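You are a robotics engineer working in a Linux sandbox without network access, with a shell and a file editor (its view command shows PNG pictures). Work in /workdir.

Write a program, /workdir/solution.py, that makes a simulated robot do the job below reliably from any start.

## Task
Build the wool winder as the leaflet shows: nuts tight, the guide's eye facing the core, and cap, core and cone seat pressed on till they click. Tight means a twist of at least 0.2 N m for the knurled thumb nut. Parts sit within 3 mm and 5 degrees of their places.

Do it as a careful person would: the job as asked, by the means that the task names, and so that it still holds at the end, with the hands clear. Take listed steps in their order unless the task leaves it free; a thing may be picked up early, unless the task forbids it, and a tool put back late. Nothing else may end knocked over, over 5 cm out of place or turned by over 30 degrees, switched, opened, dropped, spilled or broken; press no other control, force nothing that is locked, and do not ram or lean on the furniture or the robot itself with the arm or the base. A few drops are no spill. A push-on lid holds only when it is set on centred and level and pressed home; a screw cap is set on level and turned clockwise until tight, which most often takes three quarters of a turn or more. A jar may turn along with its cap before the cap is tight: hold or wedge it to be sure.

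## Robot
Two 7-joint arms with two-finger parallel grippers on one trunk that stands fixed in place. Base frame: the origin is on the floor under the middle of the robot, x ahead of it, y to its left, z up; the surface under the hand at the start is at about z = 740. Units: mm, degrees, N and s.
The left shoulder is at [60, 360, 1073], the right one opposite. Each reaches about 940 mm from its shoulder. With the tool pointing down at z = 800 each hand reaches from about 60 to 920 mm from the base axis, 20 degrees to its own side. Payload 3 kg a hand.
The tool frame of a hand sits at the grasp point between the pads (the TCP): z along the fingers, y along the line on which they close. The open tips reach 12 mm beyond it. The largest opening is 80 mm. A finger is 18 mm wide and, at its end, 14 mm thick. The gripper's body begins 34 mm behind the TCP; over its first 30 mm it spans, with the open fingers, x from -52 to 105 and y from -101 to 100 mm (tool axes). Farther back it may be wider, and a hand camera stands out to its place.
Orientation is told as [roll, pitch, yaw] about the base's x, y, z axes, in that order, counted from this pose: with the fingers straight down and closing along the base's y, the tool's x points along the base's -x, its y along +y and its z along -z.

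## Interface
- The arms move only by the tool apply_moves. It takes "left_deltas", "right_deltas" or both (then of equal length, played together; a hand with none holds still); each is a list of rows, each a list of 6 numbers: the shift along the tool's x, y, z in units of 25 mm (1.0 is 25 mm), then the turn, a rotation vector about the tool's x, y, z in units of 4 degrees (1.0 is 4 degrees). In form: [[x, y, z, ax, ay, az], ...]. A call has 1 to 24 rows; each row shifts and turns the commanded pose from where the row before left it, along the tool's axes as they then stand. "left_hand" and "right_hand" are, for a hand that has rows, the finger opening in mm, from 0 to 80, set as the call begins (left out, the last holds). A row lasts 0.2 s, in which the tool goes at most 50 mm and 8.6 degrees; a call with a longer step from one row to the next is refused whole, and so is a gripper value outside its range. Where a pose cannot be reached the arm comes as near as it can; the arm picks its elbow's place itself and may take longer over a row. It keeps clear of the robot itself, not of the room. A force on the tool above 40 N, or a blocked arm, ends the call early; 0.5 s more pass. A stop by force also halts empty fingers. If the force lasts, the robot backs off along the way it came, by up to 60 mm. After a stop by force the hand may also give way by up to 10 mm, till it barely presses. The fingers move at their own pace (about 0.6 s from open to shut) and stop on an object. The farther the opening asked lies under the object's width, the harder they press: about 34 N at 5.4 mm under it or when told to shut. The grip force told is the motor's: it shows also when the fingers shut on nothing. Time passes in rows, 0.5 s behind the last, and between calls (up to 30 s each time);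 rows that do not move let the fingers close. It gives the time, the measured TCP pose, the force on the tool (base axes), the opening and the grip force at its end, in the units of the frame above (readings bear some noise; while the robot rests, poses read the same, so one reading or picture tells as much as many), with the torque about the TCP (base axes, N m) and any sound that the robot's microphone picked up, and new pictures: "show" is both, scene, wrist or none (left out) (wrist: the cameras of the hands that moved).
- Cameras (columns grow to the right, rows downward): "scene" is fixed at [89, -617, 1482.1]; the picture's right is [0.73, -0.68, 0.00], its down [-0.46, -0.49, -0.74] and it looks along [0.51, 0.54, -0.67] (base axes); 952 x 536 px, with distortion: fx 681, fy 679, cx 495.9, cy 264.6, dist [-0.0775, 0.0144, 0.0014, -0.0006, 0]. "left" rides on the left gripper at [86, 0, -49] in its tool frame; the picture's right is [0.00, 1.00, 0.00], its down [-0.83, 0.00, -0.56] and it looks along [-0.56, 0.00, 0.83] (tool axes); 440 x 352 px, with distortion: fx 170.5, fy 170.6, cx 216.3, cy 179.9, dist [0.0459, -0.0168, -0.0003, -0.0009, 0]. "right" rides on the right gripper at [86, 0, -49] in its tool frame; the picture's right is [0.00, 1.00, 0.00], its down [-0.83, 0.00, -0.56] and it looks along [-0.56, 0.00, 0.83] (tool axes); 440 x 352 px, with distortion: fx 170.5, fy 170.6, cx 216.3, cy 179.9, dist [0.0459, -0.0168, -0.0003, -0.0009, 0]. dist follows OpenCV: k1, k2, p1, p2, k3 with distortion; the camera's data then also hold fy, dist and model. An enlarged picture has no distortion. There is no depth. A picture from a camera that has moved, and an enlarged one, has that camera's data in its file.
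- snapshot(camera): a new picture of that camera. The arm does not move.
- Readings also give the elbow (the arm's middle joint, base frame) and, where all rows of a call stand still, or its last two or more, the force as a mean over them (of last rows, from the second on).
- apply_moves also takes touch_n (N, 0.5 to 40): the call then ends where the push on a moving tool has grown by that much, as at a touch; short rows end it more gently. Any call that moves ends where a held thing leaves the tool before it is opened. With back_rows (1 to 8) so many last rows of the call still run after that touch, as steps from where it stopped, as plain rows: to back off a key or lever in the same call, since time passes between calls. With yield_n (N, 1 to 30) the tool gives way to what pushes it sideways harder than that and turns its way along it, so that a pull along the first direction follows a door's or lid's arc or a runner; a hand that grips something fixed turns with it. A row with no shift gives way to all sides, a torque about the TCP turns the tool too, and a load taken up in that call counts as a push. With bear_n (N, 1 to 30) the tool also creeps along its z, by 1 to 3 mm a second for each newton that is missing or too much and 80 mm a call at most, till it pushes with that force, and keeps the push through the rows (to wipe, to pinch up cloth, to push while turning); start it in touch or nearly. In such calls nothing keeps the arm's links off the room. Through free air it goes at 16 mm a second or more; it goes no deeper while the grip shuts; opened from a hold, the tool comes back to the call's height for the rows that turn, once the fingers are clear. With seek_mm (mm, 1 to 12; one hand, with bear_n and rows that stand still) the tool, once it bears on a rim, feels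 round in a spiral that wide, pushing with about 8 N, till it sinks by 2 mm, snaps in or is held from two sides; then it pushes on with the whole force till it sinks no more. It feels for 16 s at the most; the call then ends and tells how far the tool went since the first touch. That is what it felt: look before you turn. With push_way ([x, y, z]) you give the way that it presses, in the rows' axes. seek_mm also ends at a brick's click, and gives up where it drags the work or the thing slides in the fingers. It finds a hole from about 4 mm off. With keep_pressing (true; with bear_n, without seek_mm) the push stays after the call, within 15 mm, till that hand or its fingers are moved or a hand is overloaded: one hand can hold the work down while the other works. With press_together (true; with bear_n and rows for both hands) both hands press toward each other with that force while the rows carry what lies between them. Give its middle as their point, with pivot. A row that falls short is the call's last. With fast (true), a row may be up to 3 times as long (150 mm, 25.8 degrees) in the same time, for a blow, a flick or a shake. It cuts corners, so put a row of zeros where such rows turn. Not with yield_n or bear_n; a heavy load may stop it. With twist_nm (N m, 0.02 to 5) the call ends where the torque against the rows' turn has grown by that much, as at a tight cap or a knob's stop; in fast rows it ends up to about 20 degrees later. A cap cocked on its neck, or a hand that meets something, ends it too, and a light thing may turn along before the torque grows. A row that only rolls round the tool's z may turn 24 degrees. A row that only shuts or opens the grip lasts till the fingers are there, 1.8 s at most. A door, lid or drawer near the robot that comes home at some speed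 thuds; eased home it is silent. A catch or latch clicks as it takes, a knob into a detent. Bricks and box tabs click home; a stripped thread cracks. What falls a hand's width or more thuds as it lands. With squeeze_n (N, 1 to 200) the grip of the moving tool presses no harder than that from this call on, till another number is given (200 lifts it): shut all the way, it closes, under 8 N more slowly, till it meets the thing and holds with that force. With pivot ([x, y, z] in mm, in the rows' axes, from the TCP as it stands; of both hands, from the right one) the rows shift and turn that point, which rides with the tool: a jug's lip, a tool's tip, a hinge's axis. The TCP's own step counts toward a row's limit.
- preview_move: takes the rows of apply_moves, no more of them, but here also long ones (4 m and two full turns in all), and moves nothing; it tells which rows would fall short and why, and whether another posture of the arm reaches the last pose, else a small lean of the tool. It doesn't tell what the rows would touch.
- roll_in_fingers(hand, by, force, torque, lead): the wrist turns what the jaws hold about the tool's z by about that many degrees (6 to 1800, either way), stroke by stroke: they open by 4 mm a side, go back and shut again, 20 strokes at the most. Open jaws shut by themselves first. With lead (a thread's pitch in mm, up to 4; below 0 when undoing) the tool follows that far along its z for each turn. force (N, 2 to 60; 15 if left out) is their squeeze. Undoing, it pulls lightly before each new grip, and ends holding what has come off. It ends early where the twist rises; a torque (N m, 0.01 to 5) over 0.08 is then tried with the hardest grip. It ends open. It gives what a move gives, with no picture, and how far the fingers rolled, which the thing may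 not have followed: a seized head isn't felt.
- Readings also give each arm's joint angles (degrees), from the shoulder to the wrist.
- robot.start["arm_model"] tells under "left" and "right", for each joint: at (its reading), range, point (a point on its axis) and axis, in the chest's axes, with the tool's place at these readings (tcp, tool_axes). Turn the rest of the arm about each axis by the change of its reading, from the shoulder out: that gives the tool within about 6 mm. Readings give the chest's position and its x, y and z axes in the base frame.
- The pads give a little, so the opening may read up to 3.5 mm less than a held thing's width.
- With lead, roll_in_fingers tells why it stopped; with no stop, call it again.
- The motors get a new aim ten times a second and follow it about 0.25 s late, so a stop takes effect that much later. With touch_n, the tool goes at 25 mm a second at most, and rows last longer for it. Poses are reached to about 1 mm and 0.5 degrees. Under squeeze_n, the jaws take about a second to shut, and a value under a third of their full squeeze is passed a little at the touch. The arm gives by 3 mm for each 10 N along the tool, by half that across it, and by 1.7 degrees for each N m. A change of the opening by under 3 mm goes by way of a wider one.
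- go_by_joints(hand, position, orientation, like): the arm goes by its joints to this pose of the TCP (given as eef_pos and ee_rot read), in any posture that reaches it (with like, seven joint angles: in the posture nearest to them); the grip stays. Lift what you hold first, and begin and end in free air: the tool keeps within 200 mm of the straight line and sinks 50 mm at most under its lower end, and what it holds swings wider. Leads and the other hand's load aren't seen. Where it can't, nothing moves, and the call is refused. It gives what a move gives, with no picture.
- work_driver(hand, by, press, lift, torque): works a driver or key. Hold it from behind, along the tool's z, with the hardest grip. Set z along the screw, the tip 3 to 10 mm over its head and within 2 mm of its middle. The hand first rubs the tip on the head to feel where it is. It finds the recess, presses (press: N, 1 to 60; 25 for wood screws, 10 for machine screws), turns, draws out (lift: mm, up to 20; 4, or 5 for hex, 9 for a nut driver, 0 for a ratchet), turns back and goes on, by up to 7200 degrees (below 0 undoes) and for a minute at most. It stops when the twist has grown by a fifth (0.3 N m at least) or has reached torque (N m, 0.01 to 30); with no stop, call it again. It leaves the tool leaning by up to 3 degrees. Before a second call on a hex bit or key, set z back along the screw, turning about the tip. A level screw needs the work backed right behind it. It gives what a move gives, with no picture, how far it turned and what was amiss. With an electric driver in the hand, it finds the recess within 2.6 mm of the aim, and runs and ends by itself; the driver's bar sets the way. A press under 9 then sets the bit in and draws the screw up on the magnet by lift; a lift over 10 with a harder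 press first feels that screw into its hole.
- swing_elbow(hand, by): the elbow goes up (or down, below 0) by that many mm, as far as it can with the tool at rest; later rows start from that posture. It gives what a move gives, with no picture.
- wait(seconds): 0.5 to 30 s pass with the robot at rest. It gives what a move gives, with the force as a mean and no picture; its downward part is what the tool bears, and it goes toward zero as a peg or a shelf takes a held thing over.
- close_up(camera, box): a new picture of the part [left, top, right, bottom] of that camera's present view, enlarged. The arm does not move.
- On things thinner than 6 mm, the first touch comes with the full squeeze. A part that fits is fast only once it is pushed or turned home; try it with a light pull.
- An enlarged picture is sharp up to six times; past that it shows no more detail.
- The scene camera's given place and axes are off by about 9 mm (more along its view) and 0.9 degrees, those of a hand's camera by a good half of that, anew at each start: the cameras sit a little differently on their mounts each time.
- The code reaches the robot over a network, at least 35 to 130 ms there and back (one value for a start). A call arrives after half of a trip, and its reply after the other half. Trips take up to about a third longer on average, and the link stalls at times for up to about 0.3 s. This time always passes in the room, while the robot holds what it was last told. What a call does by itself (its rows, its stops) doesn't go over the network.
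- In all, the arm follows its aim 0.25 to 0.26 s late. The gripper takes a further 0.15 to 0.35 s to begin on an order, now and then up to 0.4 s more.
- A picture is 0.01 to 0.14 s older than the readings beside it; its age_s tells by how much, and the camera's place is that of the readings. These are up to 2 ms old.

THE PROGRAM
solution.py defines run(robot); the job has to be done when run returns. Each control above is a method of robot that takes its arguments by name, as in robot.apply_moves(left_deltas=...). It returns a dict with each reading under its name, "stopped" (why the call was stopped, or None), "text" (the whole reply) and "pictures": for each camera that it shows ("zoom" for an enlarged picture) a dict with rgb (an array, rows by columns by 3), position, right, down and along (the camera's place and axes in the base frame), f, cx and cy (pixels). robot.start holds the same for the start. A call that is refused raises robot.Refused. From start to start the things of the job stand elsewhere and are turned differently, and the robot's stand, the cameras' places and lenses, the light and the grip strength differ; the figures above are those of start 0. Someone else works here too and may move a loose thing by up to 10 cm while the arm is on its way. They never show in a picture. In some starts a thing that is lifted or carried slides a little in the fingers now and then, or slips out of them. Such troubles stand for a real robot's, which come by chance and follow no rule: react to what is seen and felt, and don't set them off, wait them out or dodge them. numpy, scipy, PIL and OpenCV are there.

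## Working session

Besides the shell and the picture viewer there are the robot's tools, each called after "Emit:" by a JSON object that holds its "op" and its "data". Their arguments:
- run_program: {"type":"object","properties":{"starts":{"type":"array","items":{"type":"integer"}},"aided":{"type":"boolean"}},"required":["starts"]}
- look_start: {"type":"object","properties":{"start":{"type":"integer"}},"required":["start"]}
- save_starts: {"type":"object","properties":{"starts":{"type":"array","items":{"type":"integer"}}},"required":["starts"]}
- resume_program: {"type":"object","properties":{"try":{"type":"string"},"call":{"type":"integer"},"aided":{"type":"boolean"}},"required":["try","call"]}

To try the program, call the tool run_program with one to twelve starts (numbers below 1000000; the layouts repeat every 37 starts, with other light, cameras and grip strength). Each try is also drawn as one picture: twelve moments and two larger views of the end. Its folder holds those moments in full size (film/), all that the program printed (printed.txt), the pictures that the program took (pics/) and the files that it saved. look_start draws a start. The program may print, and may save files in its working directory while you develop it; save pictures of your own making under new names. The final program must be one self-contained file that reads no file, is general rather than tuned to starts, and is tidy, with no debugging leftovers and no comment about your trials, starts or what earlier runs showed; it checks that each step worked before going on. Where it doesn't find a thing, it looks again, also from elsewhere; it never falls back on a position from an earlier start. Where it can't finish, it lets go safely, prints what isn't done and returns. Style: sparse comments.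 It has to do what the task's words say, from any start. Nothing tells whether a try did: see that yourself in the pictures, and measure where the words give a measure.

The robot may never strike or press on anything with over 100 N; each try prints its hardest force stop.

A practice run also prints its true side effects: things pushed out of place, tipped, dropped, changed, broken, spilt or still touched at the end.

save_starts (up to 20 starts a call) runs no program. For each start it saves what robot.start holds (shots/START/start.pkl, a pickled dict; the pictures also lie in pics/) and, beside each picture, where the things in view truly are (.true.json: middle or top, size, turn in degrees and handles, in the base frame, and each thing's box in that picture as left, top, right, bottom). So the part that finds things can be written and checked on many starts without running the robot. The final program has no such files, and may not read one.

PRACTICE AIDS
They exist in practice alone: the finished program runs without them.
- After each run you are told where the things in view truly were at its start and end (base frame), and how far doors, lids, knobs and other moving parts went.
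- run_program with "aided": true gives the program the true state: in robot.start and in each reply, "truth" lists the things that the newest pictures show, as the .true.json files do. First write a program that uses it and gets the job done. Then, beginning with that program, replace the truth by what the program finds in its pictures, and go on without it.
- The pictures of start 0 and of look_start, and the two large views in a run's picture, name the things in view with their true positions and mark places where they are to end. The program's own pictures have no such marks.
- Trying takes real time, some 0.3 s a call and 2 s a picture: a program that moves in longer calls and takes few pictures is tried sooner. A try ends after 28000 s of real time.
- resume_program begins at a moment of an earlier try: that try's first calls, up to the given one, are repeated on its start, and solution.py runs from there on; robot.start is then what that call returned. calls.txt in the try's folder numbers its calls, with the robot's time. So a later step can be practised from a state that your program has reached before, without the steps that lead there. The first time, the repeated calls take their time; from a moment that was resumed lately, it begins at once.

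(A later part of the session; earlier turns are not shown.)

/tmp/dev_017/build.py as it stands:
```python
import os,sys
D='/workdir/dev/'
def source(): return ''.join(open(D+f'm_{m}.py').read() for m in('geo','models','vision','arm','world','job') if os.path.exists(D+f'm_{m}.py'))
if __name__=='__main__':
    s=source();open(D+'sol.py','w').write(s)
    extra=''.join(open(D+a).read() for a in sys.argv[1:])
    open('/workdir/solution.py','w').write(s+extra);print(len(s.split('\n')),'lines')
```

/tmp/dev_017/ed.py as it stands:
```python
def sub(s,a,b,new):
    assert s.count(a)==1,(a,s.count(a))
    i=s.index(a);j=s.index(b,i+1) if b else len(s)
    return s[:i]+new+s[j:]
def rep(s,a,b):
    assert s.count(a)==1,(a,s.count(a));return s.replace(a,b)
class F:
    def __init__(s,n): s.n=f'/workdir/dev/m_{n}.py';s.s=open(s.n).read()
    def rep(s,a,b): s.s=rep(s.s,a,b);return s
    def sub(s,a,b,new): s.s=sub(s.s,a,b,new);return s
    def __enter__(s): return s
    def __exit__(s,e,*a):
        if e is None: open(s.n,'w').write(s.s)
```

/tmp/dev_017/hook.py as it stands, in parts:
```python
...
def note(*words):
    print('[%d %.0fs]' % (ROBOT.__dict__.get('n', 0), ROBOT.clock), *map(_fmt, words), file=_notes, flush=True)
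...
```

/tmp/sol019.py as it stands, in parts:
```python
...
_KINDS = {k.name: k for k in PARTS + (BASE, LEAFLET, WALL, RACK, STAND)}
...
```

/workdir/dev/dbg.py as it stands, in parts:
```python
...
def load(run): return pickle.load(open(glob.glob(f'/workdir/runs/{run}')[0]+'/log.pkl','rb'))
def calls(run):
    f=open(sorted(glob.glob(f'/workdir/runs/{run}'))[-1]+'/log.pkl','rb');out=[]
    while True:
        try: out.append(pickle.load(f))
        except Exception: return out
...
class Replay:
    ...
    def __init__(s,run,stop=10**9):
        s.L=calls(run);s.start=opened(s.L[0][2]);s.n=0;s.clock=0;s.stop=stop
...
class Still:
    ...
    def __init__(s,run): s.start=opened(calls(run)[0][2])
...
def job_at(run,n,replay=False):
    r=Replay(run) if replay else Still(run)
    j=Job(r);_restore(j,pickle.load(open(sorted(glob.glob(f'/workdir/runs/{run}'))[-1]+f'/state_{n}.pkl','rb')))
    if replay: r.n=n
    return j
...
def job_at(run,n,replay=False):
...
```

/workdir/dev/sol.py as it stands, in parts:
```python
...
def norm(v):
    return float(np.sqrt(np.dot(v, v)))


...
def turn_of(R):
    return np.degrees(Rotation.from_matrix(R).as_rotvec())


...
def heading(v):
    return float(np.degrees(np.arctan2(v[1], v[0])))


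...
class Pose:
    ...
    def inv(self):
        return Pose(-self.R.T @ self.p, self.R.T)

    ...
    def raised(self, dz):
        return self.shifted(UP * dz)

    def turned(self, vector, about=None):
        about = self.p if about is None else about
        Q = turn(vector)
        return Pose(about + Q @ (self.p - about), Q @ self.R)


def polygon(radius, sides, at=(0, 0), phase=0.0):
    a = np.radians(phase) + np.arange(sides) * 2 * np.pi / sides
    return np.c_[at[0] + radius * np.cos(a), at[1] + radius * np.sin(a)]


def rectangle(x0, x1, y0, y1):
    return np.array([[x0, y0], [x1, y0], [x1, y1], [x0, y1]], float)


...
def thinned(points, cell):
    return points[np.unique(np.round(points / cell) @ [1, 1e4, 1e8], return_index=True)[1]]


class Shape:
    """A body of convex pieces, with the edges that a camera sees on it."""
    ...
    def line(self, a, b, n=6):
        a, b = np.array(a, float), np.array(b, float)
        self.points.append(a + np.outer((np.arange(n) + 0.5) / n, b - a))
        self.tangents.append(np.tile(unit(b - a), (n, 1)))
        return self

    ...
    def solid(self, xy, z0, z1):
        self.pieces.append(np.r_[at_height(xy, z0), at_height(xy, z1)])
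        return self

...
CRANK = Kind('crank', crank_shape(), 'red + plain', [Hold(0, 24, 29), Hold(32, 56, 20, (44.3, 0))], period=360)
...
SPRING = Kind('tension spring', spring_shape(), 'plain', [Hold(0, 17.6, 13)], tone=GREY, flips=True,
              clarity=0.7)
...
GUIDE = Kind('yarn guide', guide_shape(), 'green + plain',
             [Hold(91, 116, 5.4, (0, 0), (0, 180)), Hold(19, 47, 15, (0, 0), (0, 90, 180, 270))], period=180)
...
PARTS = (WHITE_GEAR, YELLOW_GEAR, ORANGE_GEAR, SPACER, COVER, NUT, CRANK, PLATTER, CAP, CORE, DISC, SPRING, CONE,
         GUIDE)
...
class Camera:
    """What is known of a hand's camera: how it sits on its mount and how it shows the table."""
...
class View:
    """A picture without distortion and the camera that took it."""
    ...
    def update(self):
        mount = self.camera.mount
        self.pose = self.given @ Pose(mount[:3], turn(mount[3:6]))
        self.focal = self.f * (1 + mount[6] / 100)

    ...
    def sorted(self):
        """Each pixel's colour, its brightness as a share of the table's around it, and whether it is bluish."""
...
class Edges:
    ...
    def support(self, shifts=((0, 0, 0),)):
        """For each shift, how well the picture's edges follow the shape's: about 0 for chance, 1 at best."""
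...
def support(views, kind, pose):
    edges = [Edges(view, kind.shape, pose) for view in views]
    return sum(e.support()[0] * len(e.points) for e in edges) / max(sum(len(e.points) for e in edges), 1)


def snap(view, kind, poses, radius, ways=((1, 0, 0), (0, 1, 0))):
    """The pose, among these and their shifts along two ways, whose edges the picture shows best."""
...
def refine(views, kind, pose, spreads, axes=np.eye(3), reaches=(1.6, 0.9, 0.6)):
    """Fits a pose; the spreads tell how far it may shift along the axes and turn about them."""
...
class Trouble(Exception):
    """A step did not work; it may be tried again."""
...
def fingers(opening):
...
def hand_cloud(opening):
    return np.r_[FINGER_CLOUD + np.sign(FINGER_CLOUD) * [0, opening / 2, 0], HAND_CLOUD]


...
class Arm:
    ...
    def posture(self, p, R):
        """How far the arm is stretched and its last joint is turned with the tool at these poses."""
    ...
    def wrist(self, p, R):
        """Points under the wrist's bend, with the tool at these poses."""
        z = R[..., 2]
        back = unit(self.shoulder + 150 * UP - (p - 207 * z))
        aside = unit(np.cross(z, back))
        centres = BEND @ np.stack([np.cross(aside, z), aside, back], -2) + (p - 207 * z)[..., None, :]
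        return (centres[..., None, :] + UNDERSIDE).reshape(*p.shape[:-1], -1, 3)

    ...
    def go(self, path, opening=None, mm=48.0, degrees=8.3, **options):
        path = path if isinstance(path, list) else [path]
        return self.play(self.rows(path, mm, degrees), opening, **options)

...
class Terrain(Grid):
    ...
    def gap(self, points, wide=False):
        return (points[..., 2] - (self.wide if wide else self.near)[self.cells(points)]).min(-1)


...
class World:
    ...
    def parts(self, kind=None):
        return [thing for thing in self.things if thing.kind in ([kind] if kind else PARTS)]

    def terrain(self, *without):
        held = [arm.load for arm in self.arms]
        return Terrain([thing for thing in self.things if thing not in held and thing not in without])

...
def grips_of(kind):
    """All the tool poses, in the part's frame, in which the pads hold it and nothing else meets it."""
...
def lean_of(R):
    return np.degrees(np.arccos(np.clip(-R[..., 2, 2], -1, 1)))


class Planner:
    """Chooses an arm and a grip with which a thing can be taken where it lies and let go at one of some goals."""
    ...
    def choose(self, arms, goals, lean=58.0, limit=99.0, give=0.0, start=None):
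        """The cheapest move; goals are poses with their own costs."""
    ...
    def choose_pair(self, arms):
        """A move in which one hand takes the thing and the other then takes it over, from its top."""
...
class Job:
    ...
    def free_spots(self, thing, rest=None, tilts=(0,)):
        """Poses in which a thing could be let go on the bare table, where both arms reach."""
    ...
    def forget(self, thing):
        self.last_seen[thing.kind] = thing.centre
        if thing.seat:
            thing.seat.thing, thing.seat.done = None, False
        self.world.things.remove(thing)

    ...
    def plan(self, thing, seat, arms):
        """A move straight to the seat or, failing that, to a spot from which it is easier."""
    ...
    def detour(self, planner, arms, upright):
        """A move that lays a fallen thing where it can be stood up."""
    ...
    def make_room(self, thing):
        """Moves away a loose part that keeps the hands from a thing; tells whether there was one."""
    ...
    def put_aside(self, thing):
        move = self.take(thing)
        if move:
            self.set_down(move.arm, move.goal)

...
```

```bash
cd /workdir/dev; export OMP_NUM_THREADS=1 OPENBLAS_NUM_THREADS=1; cat > heard.py <<'E'
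from dbg import *
import collections
for run in sys.argv[1:]:
    L=calls(run);out=[]
    for n,(name,k,r) in enumerate(L):
        h=r.get('heard')
        if h: out.append((n,h,[x for x in r['text'].split('\n') if x.startswith('heard')]))
    print(run,out)
E
python heard.py 022_start7 022_start6 022_start13 022_start16 022_start18| cut -c1-1500; grep -n -A12 "fit cone" ../runs/022_start7/notes.txt | cut -c1-200; grep -h "pressed" ../runs/022_*/notes.txt | cut -c1-200
```

```text
022_start7 [(351, 'snap', ['heard: snap']), (361, 'snap', ['heard: snap']), (557, 'snap', ['heard: snap']), (558, 'pop', ['heard: pop'])]
022_start6 [(338, 'snap', ['heard: snap']), (350, 'snap', ['heard: snap']), (539, 'snap', ['heard: snap'])]
022_start13 [(343, 'snap', ['heard: snap']), (355, 'snap', ['heard: snap']), (546, 'snap', ['heard: snap'])]
022_start16 [(303, 'snap', ['heard: snap']), (315, 'snap', ['heard: snap']), (502, 'snap', ['heard: snap'])]
022_start18 [(388, 'snap', ['heard: snap']), (400, 'snap', ['heard: snap']), (595, 'snap', ['heard: snap'])]
218:[546 962s] == fit cone seat
219-[548 965s] examine cone seat ((cone seat 0.55)) [-0.91  1.34  0.08]
220-[548 965s] grasp right cone seat tcp in part [ 0.  0. 16.] lean 0.0 roll (528.48 -61.97) q7 -72.0
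221-[551 970s]   shut 48.4 error [ 1.   -0.08 -0.48] force [ 0.4  0.1 -0.4]
222-[553 974s]   load (0.72 0.3) [ 0.02  1.28 -0.1 ] [-0.15  0.34 -0.  ]
223-[553 974s]   base shift False [0. 0. 0.]
224-[557 979s]   lowered 0.19 force [-1.4  1.5 -0.8] off [-1.1   0.13]
225-[560 982s]   verify cone seat 0.89 [-0.86  0.16 -0.08] turn -0.0
226-[560 982s] == fit yarn guide
227-[562 985s] examine yarn guide ((yarn guide 0.63)) [-1.49  1.07  0.01]
228-[562 985s] grasp right yarn guide tcp in part [  0.   0. 113.] lean 0.0 roll (594.16 -4.03) q7 -14.6
229-[565 989s]   shut 4.5 error [-0.32 -0.65 -0.7 ] force [-0.1  0.5  0.5]
230-[567 994s]   load (0.33 0.32) [-1.86  0.1   1.62] [0.08 0.92 0.01]
[343 620s]   pressed 1.76 [ 0.1 -0.2  3.2] (heard: snap)
[303 546s]   pressed 1.05 [-0.6  0.4  4.3] (heard: snap)
[296 518s]   pressed 0.92 [0.4 0.  0.9] (heard: snap)
[388 700s]   pressed 0.85 [ 0.6 -0.5  3.9] (heard: snap)
[314 569s]   pressed 0.95 [0.8 0.5 3.1] (heard: snap)
[313 586s]   pressed 0.83 [-0.2 -0.4  2.5] (heard: snap)
[338 625s]   pressed 1.79 [-6.6 -5.8 26.5] (heard: snap)
[351 653s]   pressed 0.84 [-0.7  0.   3.7] (heard: snap)
```

```bash
cd /workdir/dev; export OMP_NUM_THREADS=1 OPENBLAS_NUM_THREADS=1; cat > heard2.py <<'E'
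from dbg import *
for run in sys.argv[1:]:
    L=calls(run);print(run)
    for n,(name,k,r) in enumerate(L):
        if r.get('heard')=='snap':
            side='left' if 'left_deltas' in k else 'right'
            for m in range(n,n+2):
                name,k,r=L[m]
                if name=='apply_moves': print('  ',m,{a:b for a,b in k.items() if 'deltas' not in a},r[side+'_eef_pos'],r[side+'_contact_force'],r[side+'_gripper_width'],r.get('heard'),(r['stopped'] or '')[:70])
E
python heard2.py 022_start7 022_start6 022_start13 022_start16 022_start18 022_start19 022_start38| cut -c1-220; sed -n 1,200p ../runs/022_start7/printed.txt | tail -5 | cut -c1-1500
```

```text
022_start7
   351 {'touch_n': 30} [623.1, 50.0, 839.4] [-0.7, 0.0, 3.7] 0.0 snap stopped in row 17 (right hand): the force on the tool changed by as mu
   352 {} [620.9, 49.9, 868.4] [-0.3, 1.0, -0.1] 0.0 None 
   361 {'touch_n': 7.0} [621.9, -48.0, 882.0] [-0.4, 0.2, 4.0] 29.1 snap 
   362 {'right_hand': 41.1} [621.8, -48.0, 882.0] [-0.6, 0.5, -0.5] 41.1 None 
   557 {'touch_n': 7.0} [622.0, -180.3, 767.5] [-1.4, 1.5, -0.8] 48.4 snap stopped in row 5 (right hand): the force on the tool changed by as muc
   558 {'right_hand': 60.4} [622.8, -180.9, 768.7] [0.2, -0.6, 0.9] 60.5 pop 
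022_start6
   338 {'touch_n': 30} [674.2, 101.1, 840.5] [-6.6, -5.8, 26.5] 0.0 snap 
   339 {} [673.4, 100.3, 867.8] [0.2, -0.2, 0.0] 0.0 None 
   350 {'touch_n': 7.0} [672.4, 1.7, 884.4] [-1.4, -0.4, 5.5] 28.6 snap 
   351 {'right_hand': 40.6} [672.1, 1.9, 884.4] [0.9, 0.3, -0.2] 40.6 None 
   539 {'touch_n': 7.0} [672.0, -129.9, 767.6] [0.3, 0.5, 0.4] 49.0 snap stopped in row 5 (right hand): the force on the tool changed by as muc
   540 {'right_hand': 61.0} [672.7, -131.2, 767.4] [0.3, -0.3, 0.2] 61.0 None 
022_start13
   343 {'touch_n': 30} [622.3, 50.2, 840.5] [0.1, -0.2, 3.2] 0.0 snap stopped in row 16 (right hand): the force on the tool changed by as mu
   344 {} [621.6, 48.9, 868.8] [0.0, -0.3, -0.1] 0.0 None 
   355 {'touch_n': 7.0} [622.5, -46.9, 884.0] [0.4, 0.7, 0.9] 28.6 snap stopped in row 7 (right hand): the force on the tool changed by as muc
   356 {'right_hand': 40.6} [622.5, -46.9, 884.0] [-0.5, -0.2, 0.2] 40.8 None 
   546 {'touch_n': 7.0} [621.8, -179.9, 768.4] [1.7, 0.1, -1.3] 48.6 snap stopped in row 6 (right hand): the force on the tool changed by as muc
   547 {'right_hand': 60.6} [621.6, -179.7, 768.2] [-0.2, 0.6, 0.3] 60.3 None 
022_start16
   303 {'touch_n': 30} [623.7, 150.2, 839.5] [-0.6, 0.4, 4.3] 0.0 snap stopped in row 16 (left hand): the force on the tool changed by as muc
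   304 {} [620.6, 150.5, 867.7] [-0.1, -0.1, -0.1] 0.0 None 
   315 {'touch_n': 7.0} [622.1, 53.9, 883.5] [-1.2, 0.0, 5.4] 28.5 snap 
   316 {'right_hand': 40.5} [621.9, 53.9, 883.5] [0.4, -0.8, -0.1] 40.4 None 
   502 {'touch_n': 7.0} [622.0, -79.3, 767.6] [1.0, -0.3, -1.3] 49.0 snap stopped in row 5 (right hand): the force on the tool changed by as muc
   503 {'right_hand': 61.0} [622.0, -79.2, 767.6] [0.0, 0.4, 0.4] 61.1 None 
022_start18
   388 {'touch_n': 30} [623.9, 51.5, 839.3] [0.6, -0.5, 3.9] 0.0 snap stopped in row 16 (right hand): the force on the tool changed by as mu
   389 {} [622.1, 51.1, 869.8] [0.1, 0.6, 0.3] 0.0 None 
   400 {'touch_n': 7.0} [623.8, -46.5, 881.8] [-0.6, -1.0, 3.9] 28.8 snap 
   401 {'right_hand': 40.8} [623.8, -46.9, 880.1] [0.2, -0.5, 0.2] 41.1 None 
   595 {'touch_n': 7.0} [622.3, -180.4, 767.8] [-3.6, -1.3, -0.6] 48.3 snap stopped in row 6 (right hand): the force on the tool changed by as muc
   596 {'right_hand': 60.3} [622.2, -180.4, 767.8] [-0.4, 0.1, -0.2] 60.4 None 
022_start19
   314 {'touch_n': 30} [622.7, 150.2, 839.6] [0.8, 0.5, 3.1] 0.0 snap stopped in row 16 (left hand): the force on the tool changed by as muc
   315 {} [621.5, 150.5, 867.3] [0.0, -1.0, -0.7] 0.0 None 
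   326 {'touch_n': 7.0} [621.0, 53.7, 884.0] [-0.8, -2.1, 4.7] 28.5 snap 
   327 {'left_hand': 40.5} [620.9, 54.0, 883.9] [-0.5, 0.0, 0.1] 40.3 None 
   519 {'bear_n': 10, 'seek_mm': 4, 'push_way': [0.2732698373595785, 0.007244148314186904, 0.9619101404521481]} [621.9, -80.1, 768.0] [-0.8, 0.3, 0.8] 48.7 snap stopped in row 2 (right hand): it sank and bears again, or 
   520 {'right_hand': 60.8} [621.9, -80.1, 768.0] [-0.6, 0.1, -0.5] 60.7 None 
022_start38
   313 {'touch_n': 30} [622.4, 51.0, 839.5] [-0.2, -0.4, 2.5] 0.1 snap stopped in row 17 (left hand): the force on the tool changed by as muc
   314 {} [621.6, 51.8, 868.1] [-0.4, 0.4, -0.6] 0.1 None 
   328 {'touch_n': 7.0} [622.4, -46.7, 884.0] [-0.3, -0.5, 4.9] 28.7 snap 
   329 {'right_hand': 40.7} [622.7, -46.4, 884.0] [-0.8, -0.2, -0.1] 40.5 None 
   548 {'touch_n': 7.0} [621.6, -179.9, 769.4] [0.4, 3.3, 2.0] 48.1 snap 
   549 {'right_hand': 60.1} [621.5, -180.0, 769.3] [-0.5, -0.7, -0.1] 60.3 None 
cpu 71 s, clock 1006 s
```

```bash
cd /workdir/dev; export OMP_NUM_THREADS=1 OPENBLAS_NUM_THREADS=1; cat old22/loads.py; cat old22/loads.out; ls -la loads_*; cat > heard3.py <<'E'
from dbg import *
import collections
c=collections.Counter()
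for run in sys.argv[1:]:
    for n,(name,k,r) in enumerate(calls(run)):
        c[name,'heard' in r,r.get('heard')]+=1
print(c)
E
python heard3.py 021_start7 021_start8 020_start7 022_start17
```

```text
from dbg import *
import os
sol.note=lambda *a:None
for d in sorted(glob.glob('/workdir/runs/022_*')):
    run=os.path.basename(d);r=Replay(run);out=[]
    def feel(self,arm,view,f=Job.__dict__.get('_f',Job.feel_load)):
        tool=view.hand[1];prior=tool@arm.grip;kind=arm.load.kind
        f(self,arm,view);post=tool@arm.grip
        T=[t for m in (r.n,r.n+1) for t in (r.L[m][2].get('truth') or []) if NAMES.get(t['name'],CONE if 'cone' in t['name'] else None) is kind and norm(t['centre']-prior(kind.middle))<25 and m==r.n]
        P=lambda p:(p.p,p.R)
        out.append(dict(n=r.n,kind=kind.name,tool=P(tool),prior=P(prior),post=P(post),truth=T[:1],cam=dict(vars(arm.camera)),width=arm.width,side=arm.side,pic=r.L[r.n][2]['pictures']))
    Job._f=Job.__dict__.get('_f',Job.feel_load);Job.feel_load=feel
    try: Job(r).build()
    except End: pass
    pickle.dump(out,open(f'/workdir/dev/loads_{run}.pkl','wb'));print(run,len(out),r.n,len(r.L),flush=True)
022_start10 18 558 559
022_start13 19 567 568
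Stopped: the tension spring could not be taken. Not done: tension spring, thumb nut, cone seat, yarn guide
022_start15 16 437 438
022_start16 18 523 524
022_start17 20 546 547
022_start18 22 616 617
022_start19 18 539 540
-rw-r--r-- 1 agent agent 3418339 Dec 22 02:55 loads_022_start10.pkl
-rw-r--r-- 1 agent agent 3475322 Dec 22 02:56 loads_022_start13.pkl
-rw-r--r-- 1 agent agent 3274055 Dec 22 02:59 loads_022_start15.pkl
-rw-r--r-- 1 agent agent 3688462 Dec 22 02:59 loads_022_start16.pkl
-rw-r--r-- 1 agent agent 3859168 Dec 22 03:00 loads_022_start17.pkl
-rw-r--r-- 1 agent agent 4172845 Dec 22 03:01 loads_022_start18.pkl
-rw-r--r-- 1 agent agent 3743232 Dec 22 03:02 loads_022_start19.pklTraceback (most recent call last):
  File "/workdir/dev/heard3.py", line 5, in <module>
    for n,(name,k,r) in enumerate(calls(run)):
                                  ~~~~~^^^^^
  File "/workdir/dev/dbg.py", line 18, in calls
    f=open(sorted(glob.glob(f'/workdir/runs/{run}'))[-1]+'/log.pkl','rb');out=[]
FileNotFoundError: [Errno 2] No such file or directory: '/workdir/runs/020_start7/log.pkl'
```

```bash
cd /workdir/dev; export OMP_NUM_THREADS=1 OPENBLAS_NUM_THREADS=1; python heard3.py 021_start7 021_start8 022_start17; cat > lo.py <<'E'
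from dbg import *
R=[]
for f in sorted(glob.glob('loads_022*.pkl')):
    for x in pickle.load(open(f,'rb')): x['run']=f[15:-4];R.append(x)
if __name__=='__main__':
  print(R[0]['truth'])
  for x in sorted(R,key=lambda x:x['kind']):
    if not x['truth']: continue
    kind=_KINDS[x['kind']] if '_KINDS' in globals() else {k.name:k for k in PARTS}[x['kind']]
    tool,prior,post=(Pose(*x[k]) for k in('tool','prior','post'));c=np.array(x['truth'][0]['centre'])
    a,b=(prior(kind.middle)-c)@tool.R,(post(kind.middle)-c)@tool.R
    if abs(b[:2]).max()>1.3 or abs(a[[0,2]]).max()>2.5 or kind in(SPRING,GUIDE): print(x['run'],x['n'],x['kind'],'prior',a.round(1),'post',b.round(1),'turn',(turn_of(post.R@prior.R.T)@tool.R).round(1))
E
python lo.py
```

```text
Counter({('apply_moves', False, None): 1074, ('close_up', False, None): 152, ('roll_in_fingers', False, None): 11, ('preview_move', False, None): 8, ('start', False, None): 3, ('apply_moves', True, 'snap'): 3, ('go_by_joints', False, None): 1})
[{'name': 'large white gear', 'centre': [667.0, 74.0, 851.0], 'size': [75.0, 75.0, 44.0], 'yaw': 135.0, 'tilt': 0, 'foot_top_z': [828.0, 873.0]}]
10 113 gear cover prior [ 1.1  0.5 -2.7] post [ 1.4  0.6 -0.4] turn [-0.  -0.1  0.2]
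15 100 spacer prior [-1.1 -0.  -0.3] post [-1.4 -0.2 -0.7] turn [-0.1  0.8 -0. ]
16 100 spacer prior [-0.4 -0.1  0.6] post [-1.8  0.4  0.6] turn [ 0.1  1.3 -0. ]
18 86 spacer prior [-9.1  0.5 -8.3] post [-9.1  0.5 -8.3] turn [0. 0. 0.]
18 94 spacer prior [ 1.4 -0.3 -3.8] post [ 1.4 -0.3 -3.8] turn [0. 0. 0.]
19 109 spacer prior [-0.9  0.2 -0.4] post [-1.4  0.4  0. ] turn [ 0.1  1.4 -0. ]
10 377 tension spring prior [1.4 0.7 0.4] post [ 0.4  0.8 -0.7] turn [ 0.1  1.1 -0. ]
13 393 tension spring prior [0.2 0.1 0.4] post [-0.9  0.2  1.4] turn [ 0.   0.4 -0. ]
16 353 tension spring prior [-0.1 -0.   0.3] post [-2.4  0.5  1.7] turn [0.2 0.4 0. ]
17 354 tension spring prior [-0.8  0.1  0.5] post [-3.9  0.2  2.5] turn [ 0.1 -0.2 -0. ]
17 360 tension spring prior [-3.2 -0.1  2. ] post [-4.3 -0.1  2.3] turn [-0.1 -0.7  0. ]
17 373 tension spring prior [-0.3  0.  -0. ] post [-1.8 -0.   1.2] turn [0.  0.5 0. ]
18 443 tension spring prior [ 0.4 -0.3  0.8] post [-0.8 -0.5  0.9] turn [-0.1  0.  -0. ]
19 367 tension spring prior [-0.8 -0.1  0.2] post [-3.2 -0.1  0.4] turn [0.1 0.4 0. ]
38 390 tension spring prior [-0.4  0.4  0.7] post [-1.6  1.3  1.4] turn [ 0.2  1.  -0. ]
15 190 thumb nut prior [-1.3 -0.3 -0. ] post [-1.8 -0.9 -0. ] turn [-0.2 -0.5  0. ]
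18 262 thumb nut prior [ 0.8 -0.3 -0.3] post [ 1.4 -0.1 -1. ] turn [ 0.1  0.1 -0. ]
10 43 white gear prior [-0.   0.3  0.1] post [ 1.4  0.6 -0.2] turn [ 0.  -0.   0.5]
10 548 yarn guide prior [ 1.3 -0.3  0.9] post [0.8 0.2 1. ] turn [0.1 0.9 0.1]
13 557 yarn guide prior [0.2 0.3 0.7] post [-0.6  0.9  1.1] turn [0.2 0.4 0.1]
16 513 yarn guide prior [1.3 0.5 0.2] post [-0.8  0.9  0.7] turn [ 0.1  1.1 -0. ]
17 537 yarn guide prior [1.  0.4 0.6] post [ 0.4  0.4 -0.2] turn [ 0.   0.4 -0.1]
18 605 yarn guide prior [-0.2 -0.7  0.8] post [-1.1 -0.4  2.8] turn [0.  0.8 0. ]
19 529 yarn guide prior [1.4 0.7 0.6] post [0.7 1.3 0.1] turn [0.2 0.  0. ]
38 360 yarn guide prior [ 0.3 -0.3  0.8] post [ 0.3 -0.8  0.4] turn [ 0.1  0.5 -0.1]
38 558 yarn guide prior [0.1 0.4 1.1] post [-0.4 -0.1  2.4] turn [ 0.1  0.6 -0.2]
```

```bash
cd /workdir/dev; export OMP_NUM_THREADS=1 OPENBLAS_NUM_THREADS=1; cat old22/loads.out | tail -3; cat > lo2.py <<'E'
from lo import *
import collections
K={k.name:k for k in PARTS}
def view_of(x):
    cam=Camera();vars(cam).update(x['cam']);p=x['pic']['zoom'];p={**p,'rgb':cv2.imdecode(p['rgb'],1)}
    return View(p,cam,(fingers(round(x['width'])),Pose(*x['tool'])))
def old(view,kind,pose):
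    tool=view.hand[1];fits=[]
    for poses, radius in (([pose], 2.5), ([pose.turned(tool.R[:, 1] * a, tool.p) for a in range(-24, 25, 4)], 9.0)):
        start = snap(view, kind, poses, radius, tool.R.T[::2])
        found = refine([view], kind, start, (2, 0.25, 0.8, 0.3, 1.2, 1.5 if kind.round else 0.7), tool.R)
        toll = len(fits) * (0.06 + 0.005 * norm(turn_of(found.R @ pose.R.T)))
        fits.append((support([view], kind, found) - toll, found))
    fit, found = max(fits, key=by_first)
    return (found if fit>0.3*kind.clarity else pose),fit
def new(view,kind,pose,sx=0.6,r0=1.2):
    tool=view.hand[1];fits=[]
    for tilt, radius in ((0, r0), (24, 9.0), (44,16.0)):
        poses=[pose.turned(tool.R[:, 1] * a, tool.p) for a in range(-tilt, tilt+1, 4)]
        start = snap(view, kind, poses, radius, tool.R.T[::2])
        found = refine([view], kind, start, (sx, 0.25, 0.8, 0.3, 1.2, 1.5 if kind.round else 0.7), tool.R)
        toll = bool(tilt) * (0.06 + 0.005 * min(norm(turn_of(found.R @ pose.R.T)),20))
        fits.append((support([view], kind, found) - toll, found))
        fit, found = max(fits, key=by_first)
        if tilt and fit>0.3*kind.clarity: return found,fit
    return pose,fit
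if __name__=='__main__':
  V={'old':old,'new.6':new,'new.3':lambda *a:new(*a,sx=.3),'new.3r.6':lambda *a:new(*a,sx=.3,r0=.6)}
  E=collections.defaultdict(list)
  for x in R:
    if not x['truth']: continue
    kind=K[x['kind']];v=view_of(x);tool,prior=Pose(*x['tool']),Pose(*x['prior']);c=np.array(x['truth'][0]['centre'])
    if kind in(CRANK,):continue
    e0=(prior(kind.middle)-c)@tool.R
    if norm(e0)<3: E[kind.name,'prior'].append(e0)
    for nm,f in V.items():
        p,fit=f(v,kind,prior);e=(p(kind.middle)-c)@tool.R
        if norm(e0)<3: E[kind.name,nm].append(e)
        else: print(x['run'],x['n'],kind.name,nm,e0.round(1),e.round(1),round(fit,2),(turn_of(p.R@prior.R.T)@tool.R).round(0),x['truth'][0].get('tilt'))
  for k in K:
    if E[k,'prior']: print('%-14s'%k,len(E[k,'prior']),' | '.join('%s x %+.1f±%.1f z %+.1f±%.1f'%(n,*[f(np.array(E[k,n])[:,i]) for i in(0,2) for f in(np.mean,np.std)]) for n in['prior',*V]))
E
time python lo2.py
```

```text
022_start18 22 616 617
022_start19 18 539 540
022_start38 19 567 568
17 360 tension spring old [-3.2 -0.1  2. ] [-4.3 -0.1  2.3] 0.39 [-0. -1.  0.] 2
17 360 tension spring new.6 [-3.2 -0.1  2. ] [-3.9 -0.2  2. ] 0.42 [-0. -0.  0.] 2
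17 360 tension spring new.3 [-3.2 -0.1  2. ] [-3.7 -0.2  1.9] 0.41 [-0. -0.  0.] 2
17 360 tension spring new.3r.6 [-3.2 -0.1  2. ] [-3.7 -0.2  1.9] 0.41 [-0. -0.  0.] 2
18 86 spacer old [-9.1  0.5 -8.3] [-9.1  0.5 -8.3] 0.22 [0. 0. 0.] 10
18 86 spacer new.6 [-9.1  0.5 -8.3] [-0.7  0.8  0. ] 0.67 [ 0. 12. -0.] 10
18 86 spacer new.3 [-9.1  0.5 -8.3] [-0.6  0.8 -0.1] 0.66 [ 0. 12. -0.] 10
18 86 spacer new.3r.6 [-9.1  0.5 -8.3] [-0.6  0.8 -0.1] 0.66 [ 0. 12. -0.] 10
18 94 spacer old [ 1.4 -0.3 -3.8] [ 1.4 -0.3 -3.8] 0.12 [0. 0. 0.] 67
18 94 spacer new.6 [ 1.4 -0.3 -3.8] [3.  0.  3.2] 0.48 [  2. -45.   1.] 67
18 94 spacer new.3 [ 1.4 -0.3 -3.8] [3.2 0.1 3.2] 0.47 [  1. -44.   1.] 67
18 94 spacer new.3r.6 [ 1.4 -0.3 -3.8] [3.2 0.1 3.2] 0.47 [  1. -44.   1.] 67
white gear     8 prior x +0.0±0.4 z -0.1±0.4 | old x +0.4±0.5 z -0.6±0.4 | new.6 x +0.3±0.5 z -0.6±0.4 | new.3 x +0.2±0.5 z -0.5±0.3 | new.3r.6 x +0.2±0.3 z -0.5±0.5
yellow gear    8 prior x +0.0±0.5 z -0.0±0.4 | old x +0.2±0.3 z -0.7±0.3 | new.6 x +0.0±0.3 z -0.6±0.4 | new.3 x -0.2±0.5 z -0.4±0.5 | new.3r.6 x -0.0±0.3 z -0.5±0.4
orange gear    8 prior x -0.1±0.5 z -0.3±0.3 | old x +0.5±0.4 z -1.0±0.4 | new.6 x +0.4±0.3 z -0.9±0.4 | new.3 x +0.3±0.4 z -0.8±0.3 | new.3r.6 x +0.0±0.4 z -0.7±0.4
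spacer         17 prior x -0.0±0.7 z -0.1±0.5 | old x -0.7±0.6 z -0.1±0.5 | new.6 x -0.6±0.6 z -0.2±0.5 | new.3 x -0.5±0.6 z -0.3±0.5 | new.3r.6 x -0.4±0.7 z -0.3±0.4
gear cover     7 prior x +0.2±0.8 z -0.2±1.0 | old x +0.4±0.5 z -0.6±0.4 | new.6 x +0.3±0.6 z -0.6±0.4 | new.3 x +0.4±0.7 z -0.6±0.4 | new.3r.6 x +0.3±0.6 z -0.5±0.4
thumb nut      18 prior x -0.1±0.7 z -0.1±0.4 | old x -0.0±0.7 z -0.3±0.5 | new.6 x -0.0±0.7 z -0.3±0.4 | new.3 x -0.1±0.7 z -0.2±0.4 | new.3r.6 x -0.1±0.8 z -0.2±0.4
platter        9 prior x +0.3±0.3 z -0.5±0.5 | old x +0.4±0.3 z -0.3±0.4 | new.6 x +0.3±0.3 z -0.3±0.4 | new.3 x +0.3±0.3 z -0.2±0.4 | new.3r.6 x +0.2±0.3 z -0.2±0.4
axle cap       8 prior x -0.2±0.7 z -0.0±0.3 | old x -0.4±0.5 z -0.3±0.5 | new.6 x -0.5±0.5 z -0.3±0.5 | new.3 x -0.4±0.6 z -0.3±0.5 | new.3r.6 x -0.4±0.5 z -0.3±0.4
core           8 prior x +0.3±0.3 z +0.1±0.5 | old x +0.1±0.4 z -0.2±0.6 | new.6 x +0.2±0.3 z -0.2±0.4 | new.3 x +0.1±0.3 z -0.2±0.5 | new.3r.6 x +0.2±0.3 z -0.1±0.5
tension disc   16 prior x +0.0±0.5 z +0.2±0.3 | old x -0.2±0.6 z +0.0±0.5 | new.6 x -0.1±0.5 z -0.0±0.4 | new.3 x -0.0±0.5 z -0.1±0.4 | new.3r.6 x +0.0±0.5 z -0.1±0.4
tension spring 8 prior x -0.0±0.7 z +0.4±0.2 | old x -1.8±1.3 z +1.1±0.9 | new.6 x -0.8±1.0 z +0.8±0.5 | new.3 x -0.4±1.0 z +0.6±0.5 | new.3r.6 x -0.4±0.6 z +0.5±0.3
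yarn guide     8 prior x +0.7±0.6 z +0.7±0.2 | old x -0.1±0.7 z +1.0±1.0 | new.6 x +0.3±0.5 z +0.5±0.7 | new.3 x +0.3±0.5 z +0.5±0.8 | new.3r.6 x +0.6±0.6 z +0.4±0.7
real	0m53.192s
user	0m52.345s
sys	0m0.238s
```

```bash
cd /workdir/dev; export OMP_NUM_THREADS=1 OPENBLAS_NUM_THREADS=1; cat > stops.py <<'E'
from dbg import *
for run in sys.argv[1:]:
    L=calls(run);print(run)
    for n,(name,k,r) in enumerate(L):
        s=r.get('stopped') or ''
        if name=='apply_moves' and s and 'as much as' not in s and 'sank and bears' not in s and 'twist' not in s and 'torque' not in s:
            side='left' if 'left_deltas' in k else 'right'
            print('  ',n,{a:b for a,b in k.items() if 'deltas' not in a},L[n-1][2].get(side+'_eef_pos'),r[side+'_eef_pos'],r[side+'_contact_force'],r[side+'_gripper_width'],s[:330])
E
python stops.py 022_start16 022_start19 022_start18 022_start13; grep -h -B3 -A3 sought ../runs/022_start1[69]/notes.txt | cut -c1-260
```

```text
022_start16
   330 {'bear_n': 10, 'seek_mm': 4, 'push_way': [0.13360178650785176, 0.00014138299322151999, 0.9910350864892521]} [557.6, -35.3, 812.4] [556.9, -35.8, 780.6] [-0.4, 0.3, 0.5] 26.5 stopped in row 2 (right hand): the force on the tool passed its limit at 40 N (the readings are from after the stop); the commanded pose is now the measured one
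022_start19
   342 {'bear_n': 10, 'seek_mm': 4, 'push_way': [0.1373883940240492, -0.0010574663366141209, 0.9905166888813329]} [557.3, -33.4, 830.1] [557.4, -34.7, 780.9] [-1.2, 0.1, 0.1] 26.4 stopped in row 2 (right hand): the force on the tool passed its limit at 40 N (the readings are from after the stop); the commanded pose is now the measured one
022_start18
   55 {'squeeze_n': 200, 'left_hand': 0.0} [612.5, 272.6, 762.5] [612.6, 272.5, 762.5] [0.8, 0.2, 0.5] 17.3 stopped in row 1 (left hand): the force on the tool passed its limit at 40 N (the readings are from after the stop); the commanded pose is now the measured one
022_start13
   294 {} [629.6, -325.0, 775.1] [498.6, 1.2, 868.4] [1.3, -0.5, -0.9] 21.4 stopped in row 24 (right hand): the force on the tool passed its limit at 40 N (the readings are from after the stop); the commanded pose is now the measured one
[70 130s]   base shift True [-0.66  0.51 -0.  ]
[70 130s]   verify yellow gear 0.88 [-1.11  0.48  0.02] turn -0.03
[74 134s]   lowered 40.15 force [-0.2  0.5 -0.7] off [-0.12  0.11]
[75 144s]   sought -0.05 force [0.5 0.4 1. ] off [-0.22 -0.06] clock: 143.5
[78 146s]   verify orange gear 0.74 [ 0.31 -0.32 -0.08] turn -0.47
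[78 146s] == fit spacer
[80 149s] examine spacer ((spacer 0.79) (axle cap 0.51) (tension spring 0.25)) [-0.67 -0.63 -0.06]
--
[85 157s]   load (0.82 0.76) [-0.73 -0.76  1.01] [-0.26  1.16  0.  ]
[85 157s]   base shift True [-0.51 -0.35  0.  ]
[89 161s]   lowered 45.76 force [0.3 0.6 0.6] off [-0.38  0.42]
[90 170s]   sought -0.85 force [-2.1  0.1  0.8] off [ 0.14 -1.22] clock: 169.7
[93 172s]   verify spacer 0.62 [ 0.77 -0.63 -0.11] turn -0.0
[93 172s] == fit spacer
[95 176s] examine spacer ((spacer 0.84) (axle cap 0.52) (tension spring 0.22)) [-0.19 -0.19 -0.04]
--
[325 582s]   load (0.79 0.72) [-1.05  0.68  0.19] [-0.01 -0.34  0.  ]
[325 582s]   base shift True [-0.13  0.39  0.  ]
[329 587s]   lowered 25.52 force [-1.2 -0.3  0.6] off [1.1 0.6]
[330 592s]   sought -6.28 force [-0.4  0.3  0.5] off [0.41 0.12] clock: 591.9
[333 594s]   verify tension disc 0.91 [-0.29 -0.78  0.41] turn -0.0
[333 594s] == fit tension disc
[335 598s] examine tension disc ((thumb nut 0.5) (tension disc 0.97)) [0.29 0.59 0.1 ]
--
[340 607s]   base shift True [-0.38 -0.32  0.  ]
[340 607s]   verify tension disc 0.92 [-0.4  -1.56  0.56] turn -0.0
[342 611s]   lowered 22.86 force [-0.7  0.1  0.1] off [0.92 0.46]
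[343 617s]   sought 0.04 force [ 0.7 -0.1 -0.5] off [-0.16  1.23] clock: 617.4
[346 620s]   verify tension disc 0.82 [-0.25  0.98  0.59] turn -0.0
[346 620s] == fit tension spring
[348 622s] examine tension spring ((spacer 0.15) (axle cap 0.39) (tension spring 0.59)) [-2.56 -1.47 -0.01]
--
[353 629s]   verify tension disc 0.85 [-0.19 -1.05  0.21] turn 0.0
[353 629s]   verify tension disc 0.81 [-0.22  0.64  0.55] turn -0.0
[355 633s]   lowered 12.58 force [ 0.5  0.6 -0.4] off [0.35 0.3 ]
[356 636s]   sought -1.42 force [-0.8 -0.8  2.1] off [0.52 0.71] clock: 635.8
[359 638s]   verify tension spring 0.9 [-0.24 -0.28 -0.32] turn -0.0
[359 638s] == fit thumb nut
[361 641s] examine thumb nut ((thumb nut 0.76) (tension disc 0.46)) [-0.06  0.89 -0.01]
--
[83 159s]   base shift True [-0.06  0.24  0.  ]
[83 159s]   verify yellow gear 0.82 [-0.19  0.36 -0.13] turn -0.02
[85 162s]   lowered 40.92 force [-1.1  0.1 -0.2] off [-0.11  0.47]
[86 170s]   sought 0.32 force [0.6 0.6 0.1] off [-0.49  0.46] clock: 170.4
[89 173s]   verify orange gear 0.77 [ 0.04 -0.15 -0.17] turn -0.5
[89 173s] == fit spacer
[91 176s] examine spacer ((spacer 0.86) (axle cap 0.54) (tension spring 0.26)) [ 0.64  0.3  -0.06]
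--
[109 203s]   load (0.85 0.8) [-0.57  0.19  0.41] [0.15 1.43 0.  ]
[109 203s]   base shift True [ 0.26  0.85 -0.  ]
[113 207s]   lowered 45.38 force [-1.3 -0.6 -0.6] off [ 0.46 -0.54]
[114 215s]   sought -0.51 force [-0.7 -0.3  1. ] off [-0.34 -1.27] clock: 214.8
[117 217s]   verify spacer 0.66 [-0.68 -0.82 -0.23] turn 0.0
[117 217s] == fit gear cover
[119 223s] examine gear cover ((gear cover 0.93)) [-0.66 -0.25  0.02]
--
[339 605s]   load (0.68 0.62) [ 0.74  0.68 -1.31] [ 0.05 -0.12 -0.01]
[339 605s]   base shift True [0.02 0.44 0.  ]
[341 607s]   lowered 45.22 force [ 0.  -0.1 -1.1] off [-0.02 -0.23]
[342 612s]   sought -3.98 force [-1.2  0.1  0.1] off [ 0.08 -1.53] clock: 611.5
[345 614s]   verify tension disc 0.84 [-0.51 -1.02  0.61] turn -0.0
[345 614s] == fit tension disc
[347 618s] examine tension disc ((thumb nut 0.43) (tension disc 0.95)) [0.25 0.28 0.12]
--
[352 626s]   base shift True [-0.1  0.2  0. ]
[352 626s]   verify tension disc 0.91 [-0.26 -1.46  0.83] turn -0.0
[356 631s]   lowered 23.87 force [-0.3  0.1  0.2] off [ 0.23 -0.15]
[357 637s]   sought 0.77 force [0.3 0.4 0.2] off [ 0.24 -1.34] clock: 636.9
[360 639s]   verify tension disc 0.79 [-0.19 -0.47  0.62] turn -0.0
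[360 639s] == fit tension spring
[362 642s] examine tension spring ((spacer 0.18) (axle cap 0.37) (tension spring 0.49)) [ 0.    0.83 -0.02]
--
[514 867s]   load (0.6 0.42) [-0.03  0.69 -0.73] [-0.4  -0.16  0.11]
[514 867s]   base shift False [0. 0. 0.]
[518 870s]   lowered 13.58 force [-0.7 -0.9 -1. ] off [ 0.48 -0.5 ]
[519 873s]   sought 0.98 force [-0.8  0.3  0.8] off [-0.12 -0.9 ] clock: 873.2
[522 876s]   verify cone seat 0.87 [-0.34 -0.35 -0.11] turn -0.0
[522 876s] == fit yarn guide
[524 879s] examine yarn guide ((yarn guide 0.7)) [-0.1   1.77  0.01]
```

```bash
cd /workdir/dev; export OMP_NUM_THREADS=1 OPENBLAS_NUM_THREADS=1; pkill -f loads.py; cat > e1.py <<'E'
from ed import F
with F('arm') as f:
    f.rep("""        self.clicks += any(line.startswith('heard') and ('snap' in line or 'click' in line) for line in self.text.split('\\n'))
""","""        heard = str(reply.get('heard'))
        self.clicks += heard.count('snap') - heard.count('pop')
""")
    f.rep("""WRIST = Shape().solid(polygon(52, 12), -170, -100).solid(polygon(75, 12), -280, -170)
""","""WRIST = (Shape().solid(polygon(52, 12), -170, -100).solid(rectangle(-35, 35, -95, 95), -165, -100)
         .solid(polygon(75, 12), -280, -170))
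""")
with F('job') as f:
    f.rep("""def grips_of(kind):
    \"\"\"All the tool poses, in the part's frame, in which the pads hold it and nothing else meets it.\"\"\"
""","""def grips_of(kind, twist=0):
    \"\"\"All the tool poses, in the part's frame, in which the pads hold it and nothing else meets it.\"\"\"
""")
    f.rep("""        for angle in hold.turns:
""","""        for angle in np.add(hold.turns, twist * kind.round):
""")
    f.rep("""    def __init__(self, world, thing, *without):
        self.world, self.thing = world, thing
        self.grips, self.terrain = grips_of(thing.kind), world.terrain(thing, *without)
""","""    def __init__(self, world, thing, without=(), twist=0):
        self.world, self.thing = world, thing
        self.grips, self.terrain = grips_of(thing.kind, twist), world.terrain(thing, *without)
""")
    f.sub("        return (planner.choose(arms, spots) or planner.choose(arms, spots, give=45.0)","    def detour",
"""        return (self.fetch(thing, arms, spots) or planner.choose(arms, rocking) or planner.choose_pair(arms)
                or self.detour(planner, arms, rocking))

    def fetch(self, thing, arms, spots, without=()):
        \"\"\"A move to one of these spots, if need be close to the wrist's limit.\"\"\"
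        for give, twist in ((0, 0), (20, 0), (20, 5), (20, 10), (45, 0)):
            move = Planner(self.world, thing, without, twist).choose(arms, spots, give=give)
            if move:
                return move
        return None

""")
    f.sub("        for other in sorted(world.parts(), key=lambda other: norm(other.centre - thing.centre))[1:]:","    def put_aside",
"""        others = sorted((other for other in world.parts() if other is not thing and not other.seat
                         and norm(other.centre - thing.centre) < 400), key=lambda other: norm(other.centre - thing.centre))
        for count, other in enumerate(others, 1):
            if self.fetch(thing, world.arms, spots, others[:count]):
                other.hinders = thing
                self.put_aside(other)
                return True
        return False

""")
    f.sub("        fits = []\n        for poses, radius in (([pose], 2.5)","    def bring",
"""        fits = []
        for tilt, radius in ((0, 0.8), (24, 9.0), (72, 16.0)):
            poses = [pose.turned(tool.R[:, 1] * a, tool.p) for a in range(-tilt, tilt + 1, 4)]
            start = snap(view, kind, poses, radius, tool.R.T[::2])
            found = refine([view], kind, start, (0.4, 0.25, 0.8, 0.3, 1.2, 1.5 if kind.round else 0.7), tool.R)
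            toll = bool(tilt) * (0.06 + 0.005 * min(norm(turn_of(found.R @ pose.R.T)), 20))
            fits.append((support([view], kind, found) - toll, found))
            fit, found = max(fits, key=by_first)
            if tilt and fit > 0.3 * kind.clarity:
                note('  load', [round(float(f), 2) for f, _ in fits], (found(kind.middle) - pose(kind.middle)) @ tool.R,
                     turn_of(found.R @ pose.R.T) @ tool.R)
                arm.grip, arm.load.pose = tool.inv @ found, found
                return
        note('  load unseen', [round(float(f), 2) for f, _ in fits])

""")
    f.rep("""            cloud = thinned(np.r_[hand_cloud(arm.width), arm.grip(arm.load.kind.cloud), second(hand_cloud(80))], 11)
""","""            cloud = thinned(np.r_[hand_cloud(arm.width), arm.grip(arm.load.kind.cloud), second(hand_cloud(80))], 11)
""")
    f.rep("""                tool = tool.raised(20 - terrain.gap(tool(cloud), True))
""","""                wrists = [hand.wrist(pose.p, pose.R) for hand, pose in ((arm, tool), (other, tool @ second))]
                tool = tool.raised(20 - terrain.gap(np.vstack([tool(cloud), *wrists]), True))
""")
    f.rep("bear_n=10, seek_mm=4","bear_n=8, seek_mm=4")
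    f.sub("        clicks = arm.clicks\n        for force in (30, 38):","    def sweep",
"""        clicks = arm.clicks
        for force in (30, 38):
            arm.go(tool.raised(-14), mm=1.5, touch_n=force)
            above = arm.pose.p[2] - top[2]
            note('  pressed', above, arm.force, [x for x in arm.text.split('\\n') if 'heard' in x])
            arm.go(tool.raised(30), mm=20)
            if above < -3:
                self.forget(thing)
                raise Trouble(f'the {thing.kind.name} is not on its seat')
            if arm.clicks > clicks:
                break
        if arm.clicks <= clicks and above > 2:
            raise Trouble(f'the {thing.kind.name} did not click')
        thing.pose, seat.done = Pose(home, thing.pose.R), True

""")
    f.rep("""        world = self.world
        holding = [arm for arm in world.arms if arm.load]
""","""        world = self.world
        clicks, self.clicks = self.clicks, sum(arm.clicks for arm in world.arms)
        for seat in self.seats:
            seat.done &= seat.finish != 'press' or self.clicks >= clicks  # a pop: one of them has come loose
        holding = [arm for arm in world.arms if arm.load]
""")
    f.rep("self.last_seen, self.tries = {}, 0","self.last_seen, self.tries, self.clicks = {}, 0, 0")
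E
python e1.py && python build.py hook.py && cat > t4.py <<'E'
from dbg import *
j=job_at('022_start15',396)
w=j.world;t=w.parts(SPRING)[0]
def show(m):
    if not m: return print(None)
    tool=t.pose@m.grip.inv;print(m.arm.side,m.grip.inv.p,'lean',lean_of(tool.R),'head',heading(tool.axis),m.arm.posture(tool.p,tool.R))
spots=j.free_spots(t)
t0=time.time();show(j.plan(t,j.seats[14],w.arms));print(time.time()-t0)
j.put_aside=lambda o:print('aside',o.kind.name,o.centre)
print(j.make_room(t),time.time()-t0)
show(j.fetch(t,w.arms,spots,w.parts(GUIDE)))
g=w.parts(GUIDE)[0];g.hinders=t;m=j.plan(g,None,w.arms);print(m.arm.side,m.grip.inv.p,m.goal.p,m.goal.axis,m.width)
E
python t4.py
```

```text
2202 lines
None
7.931746482849121
aside yarn guide [ 694.21 -417.45  806.07]
True 9.949979543685913
right [-9.66 -2.59 19.  ] lean 40.000006866633015 head 14.999973039347466 (np.float64(701.025532393357), np.float64(-197.1607601429231))
right [  0.   0. 113.] [ 440. -100.  740.] [0. 0. 1.] 5.4
```

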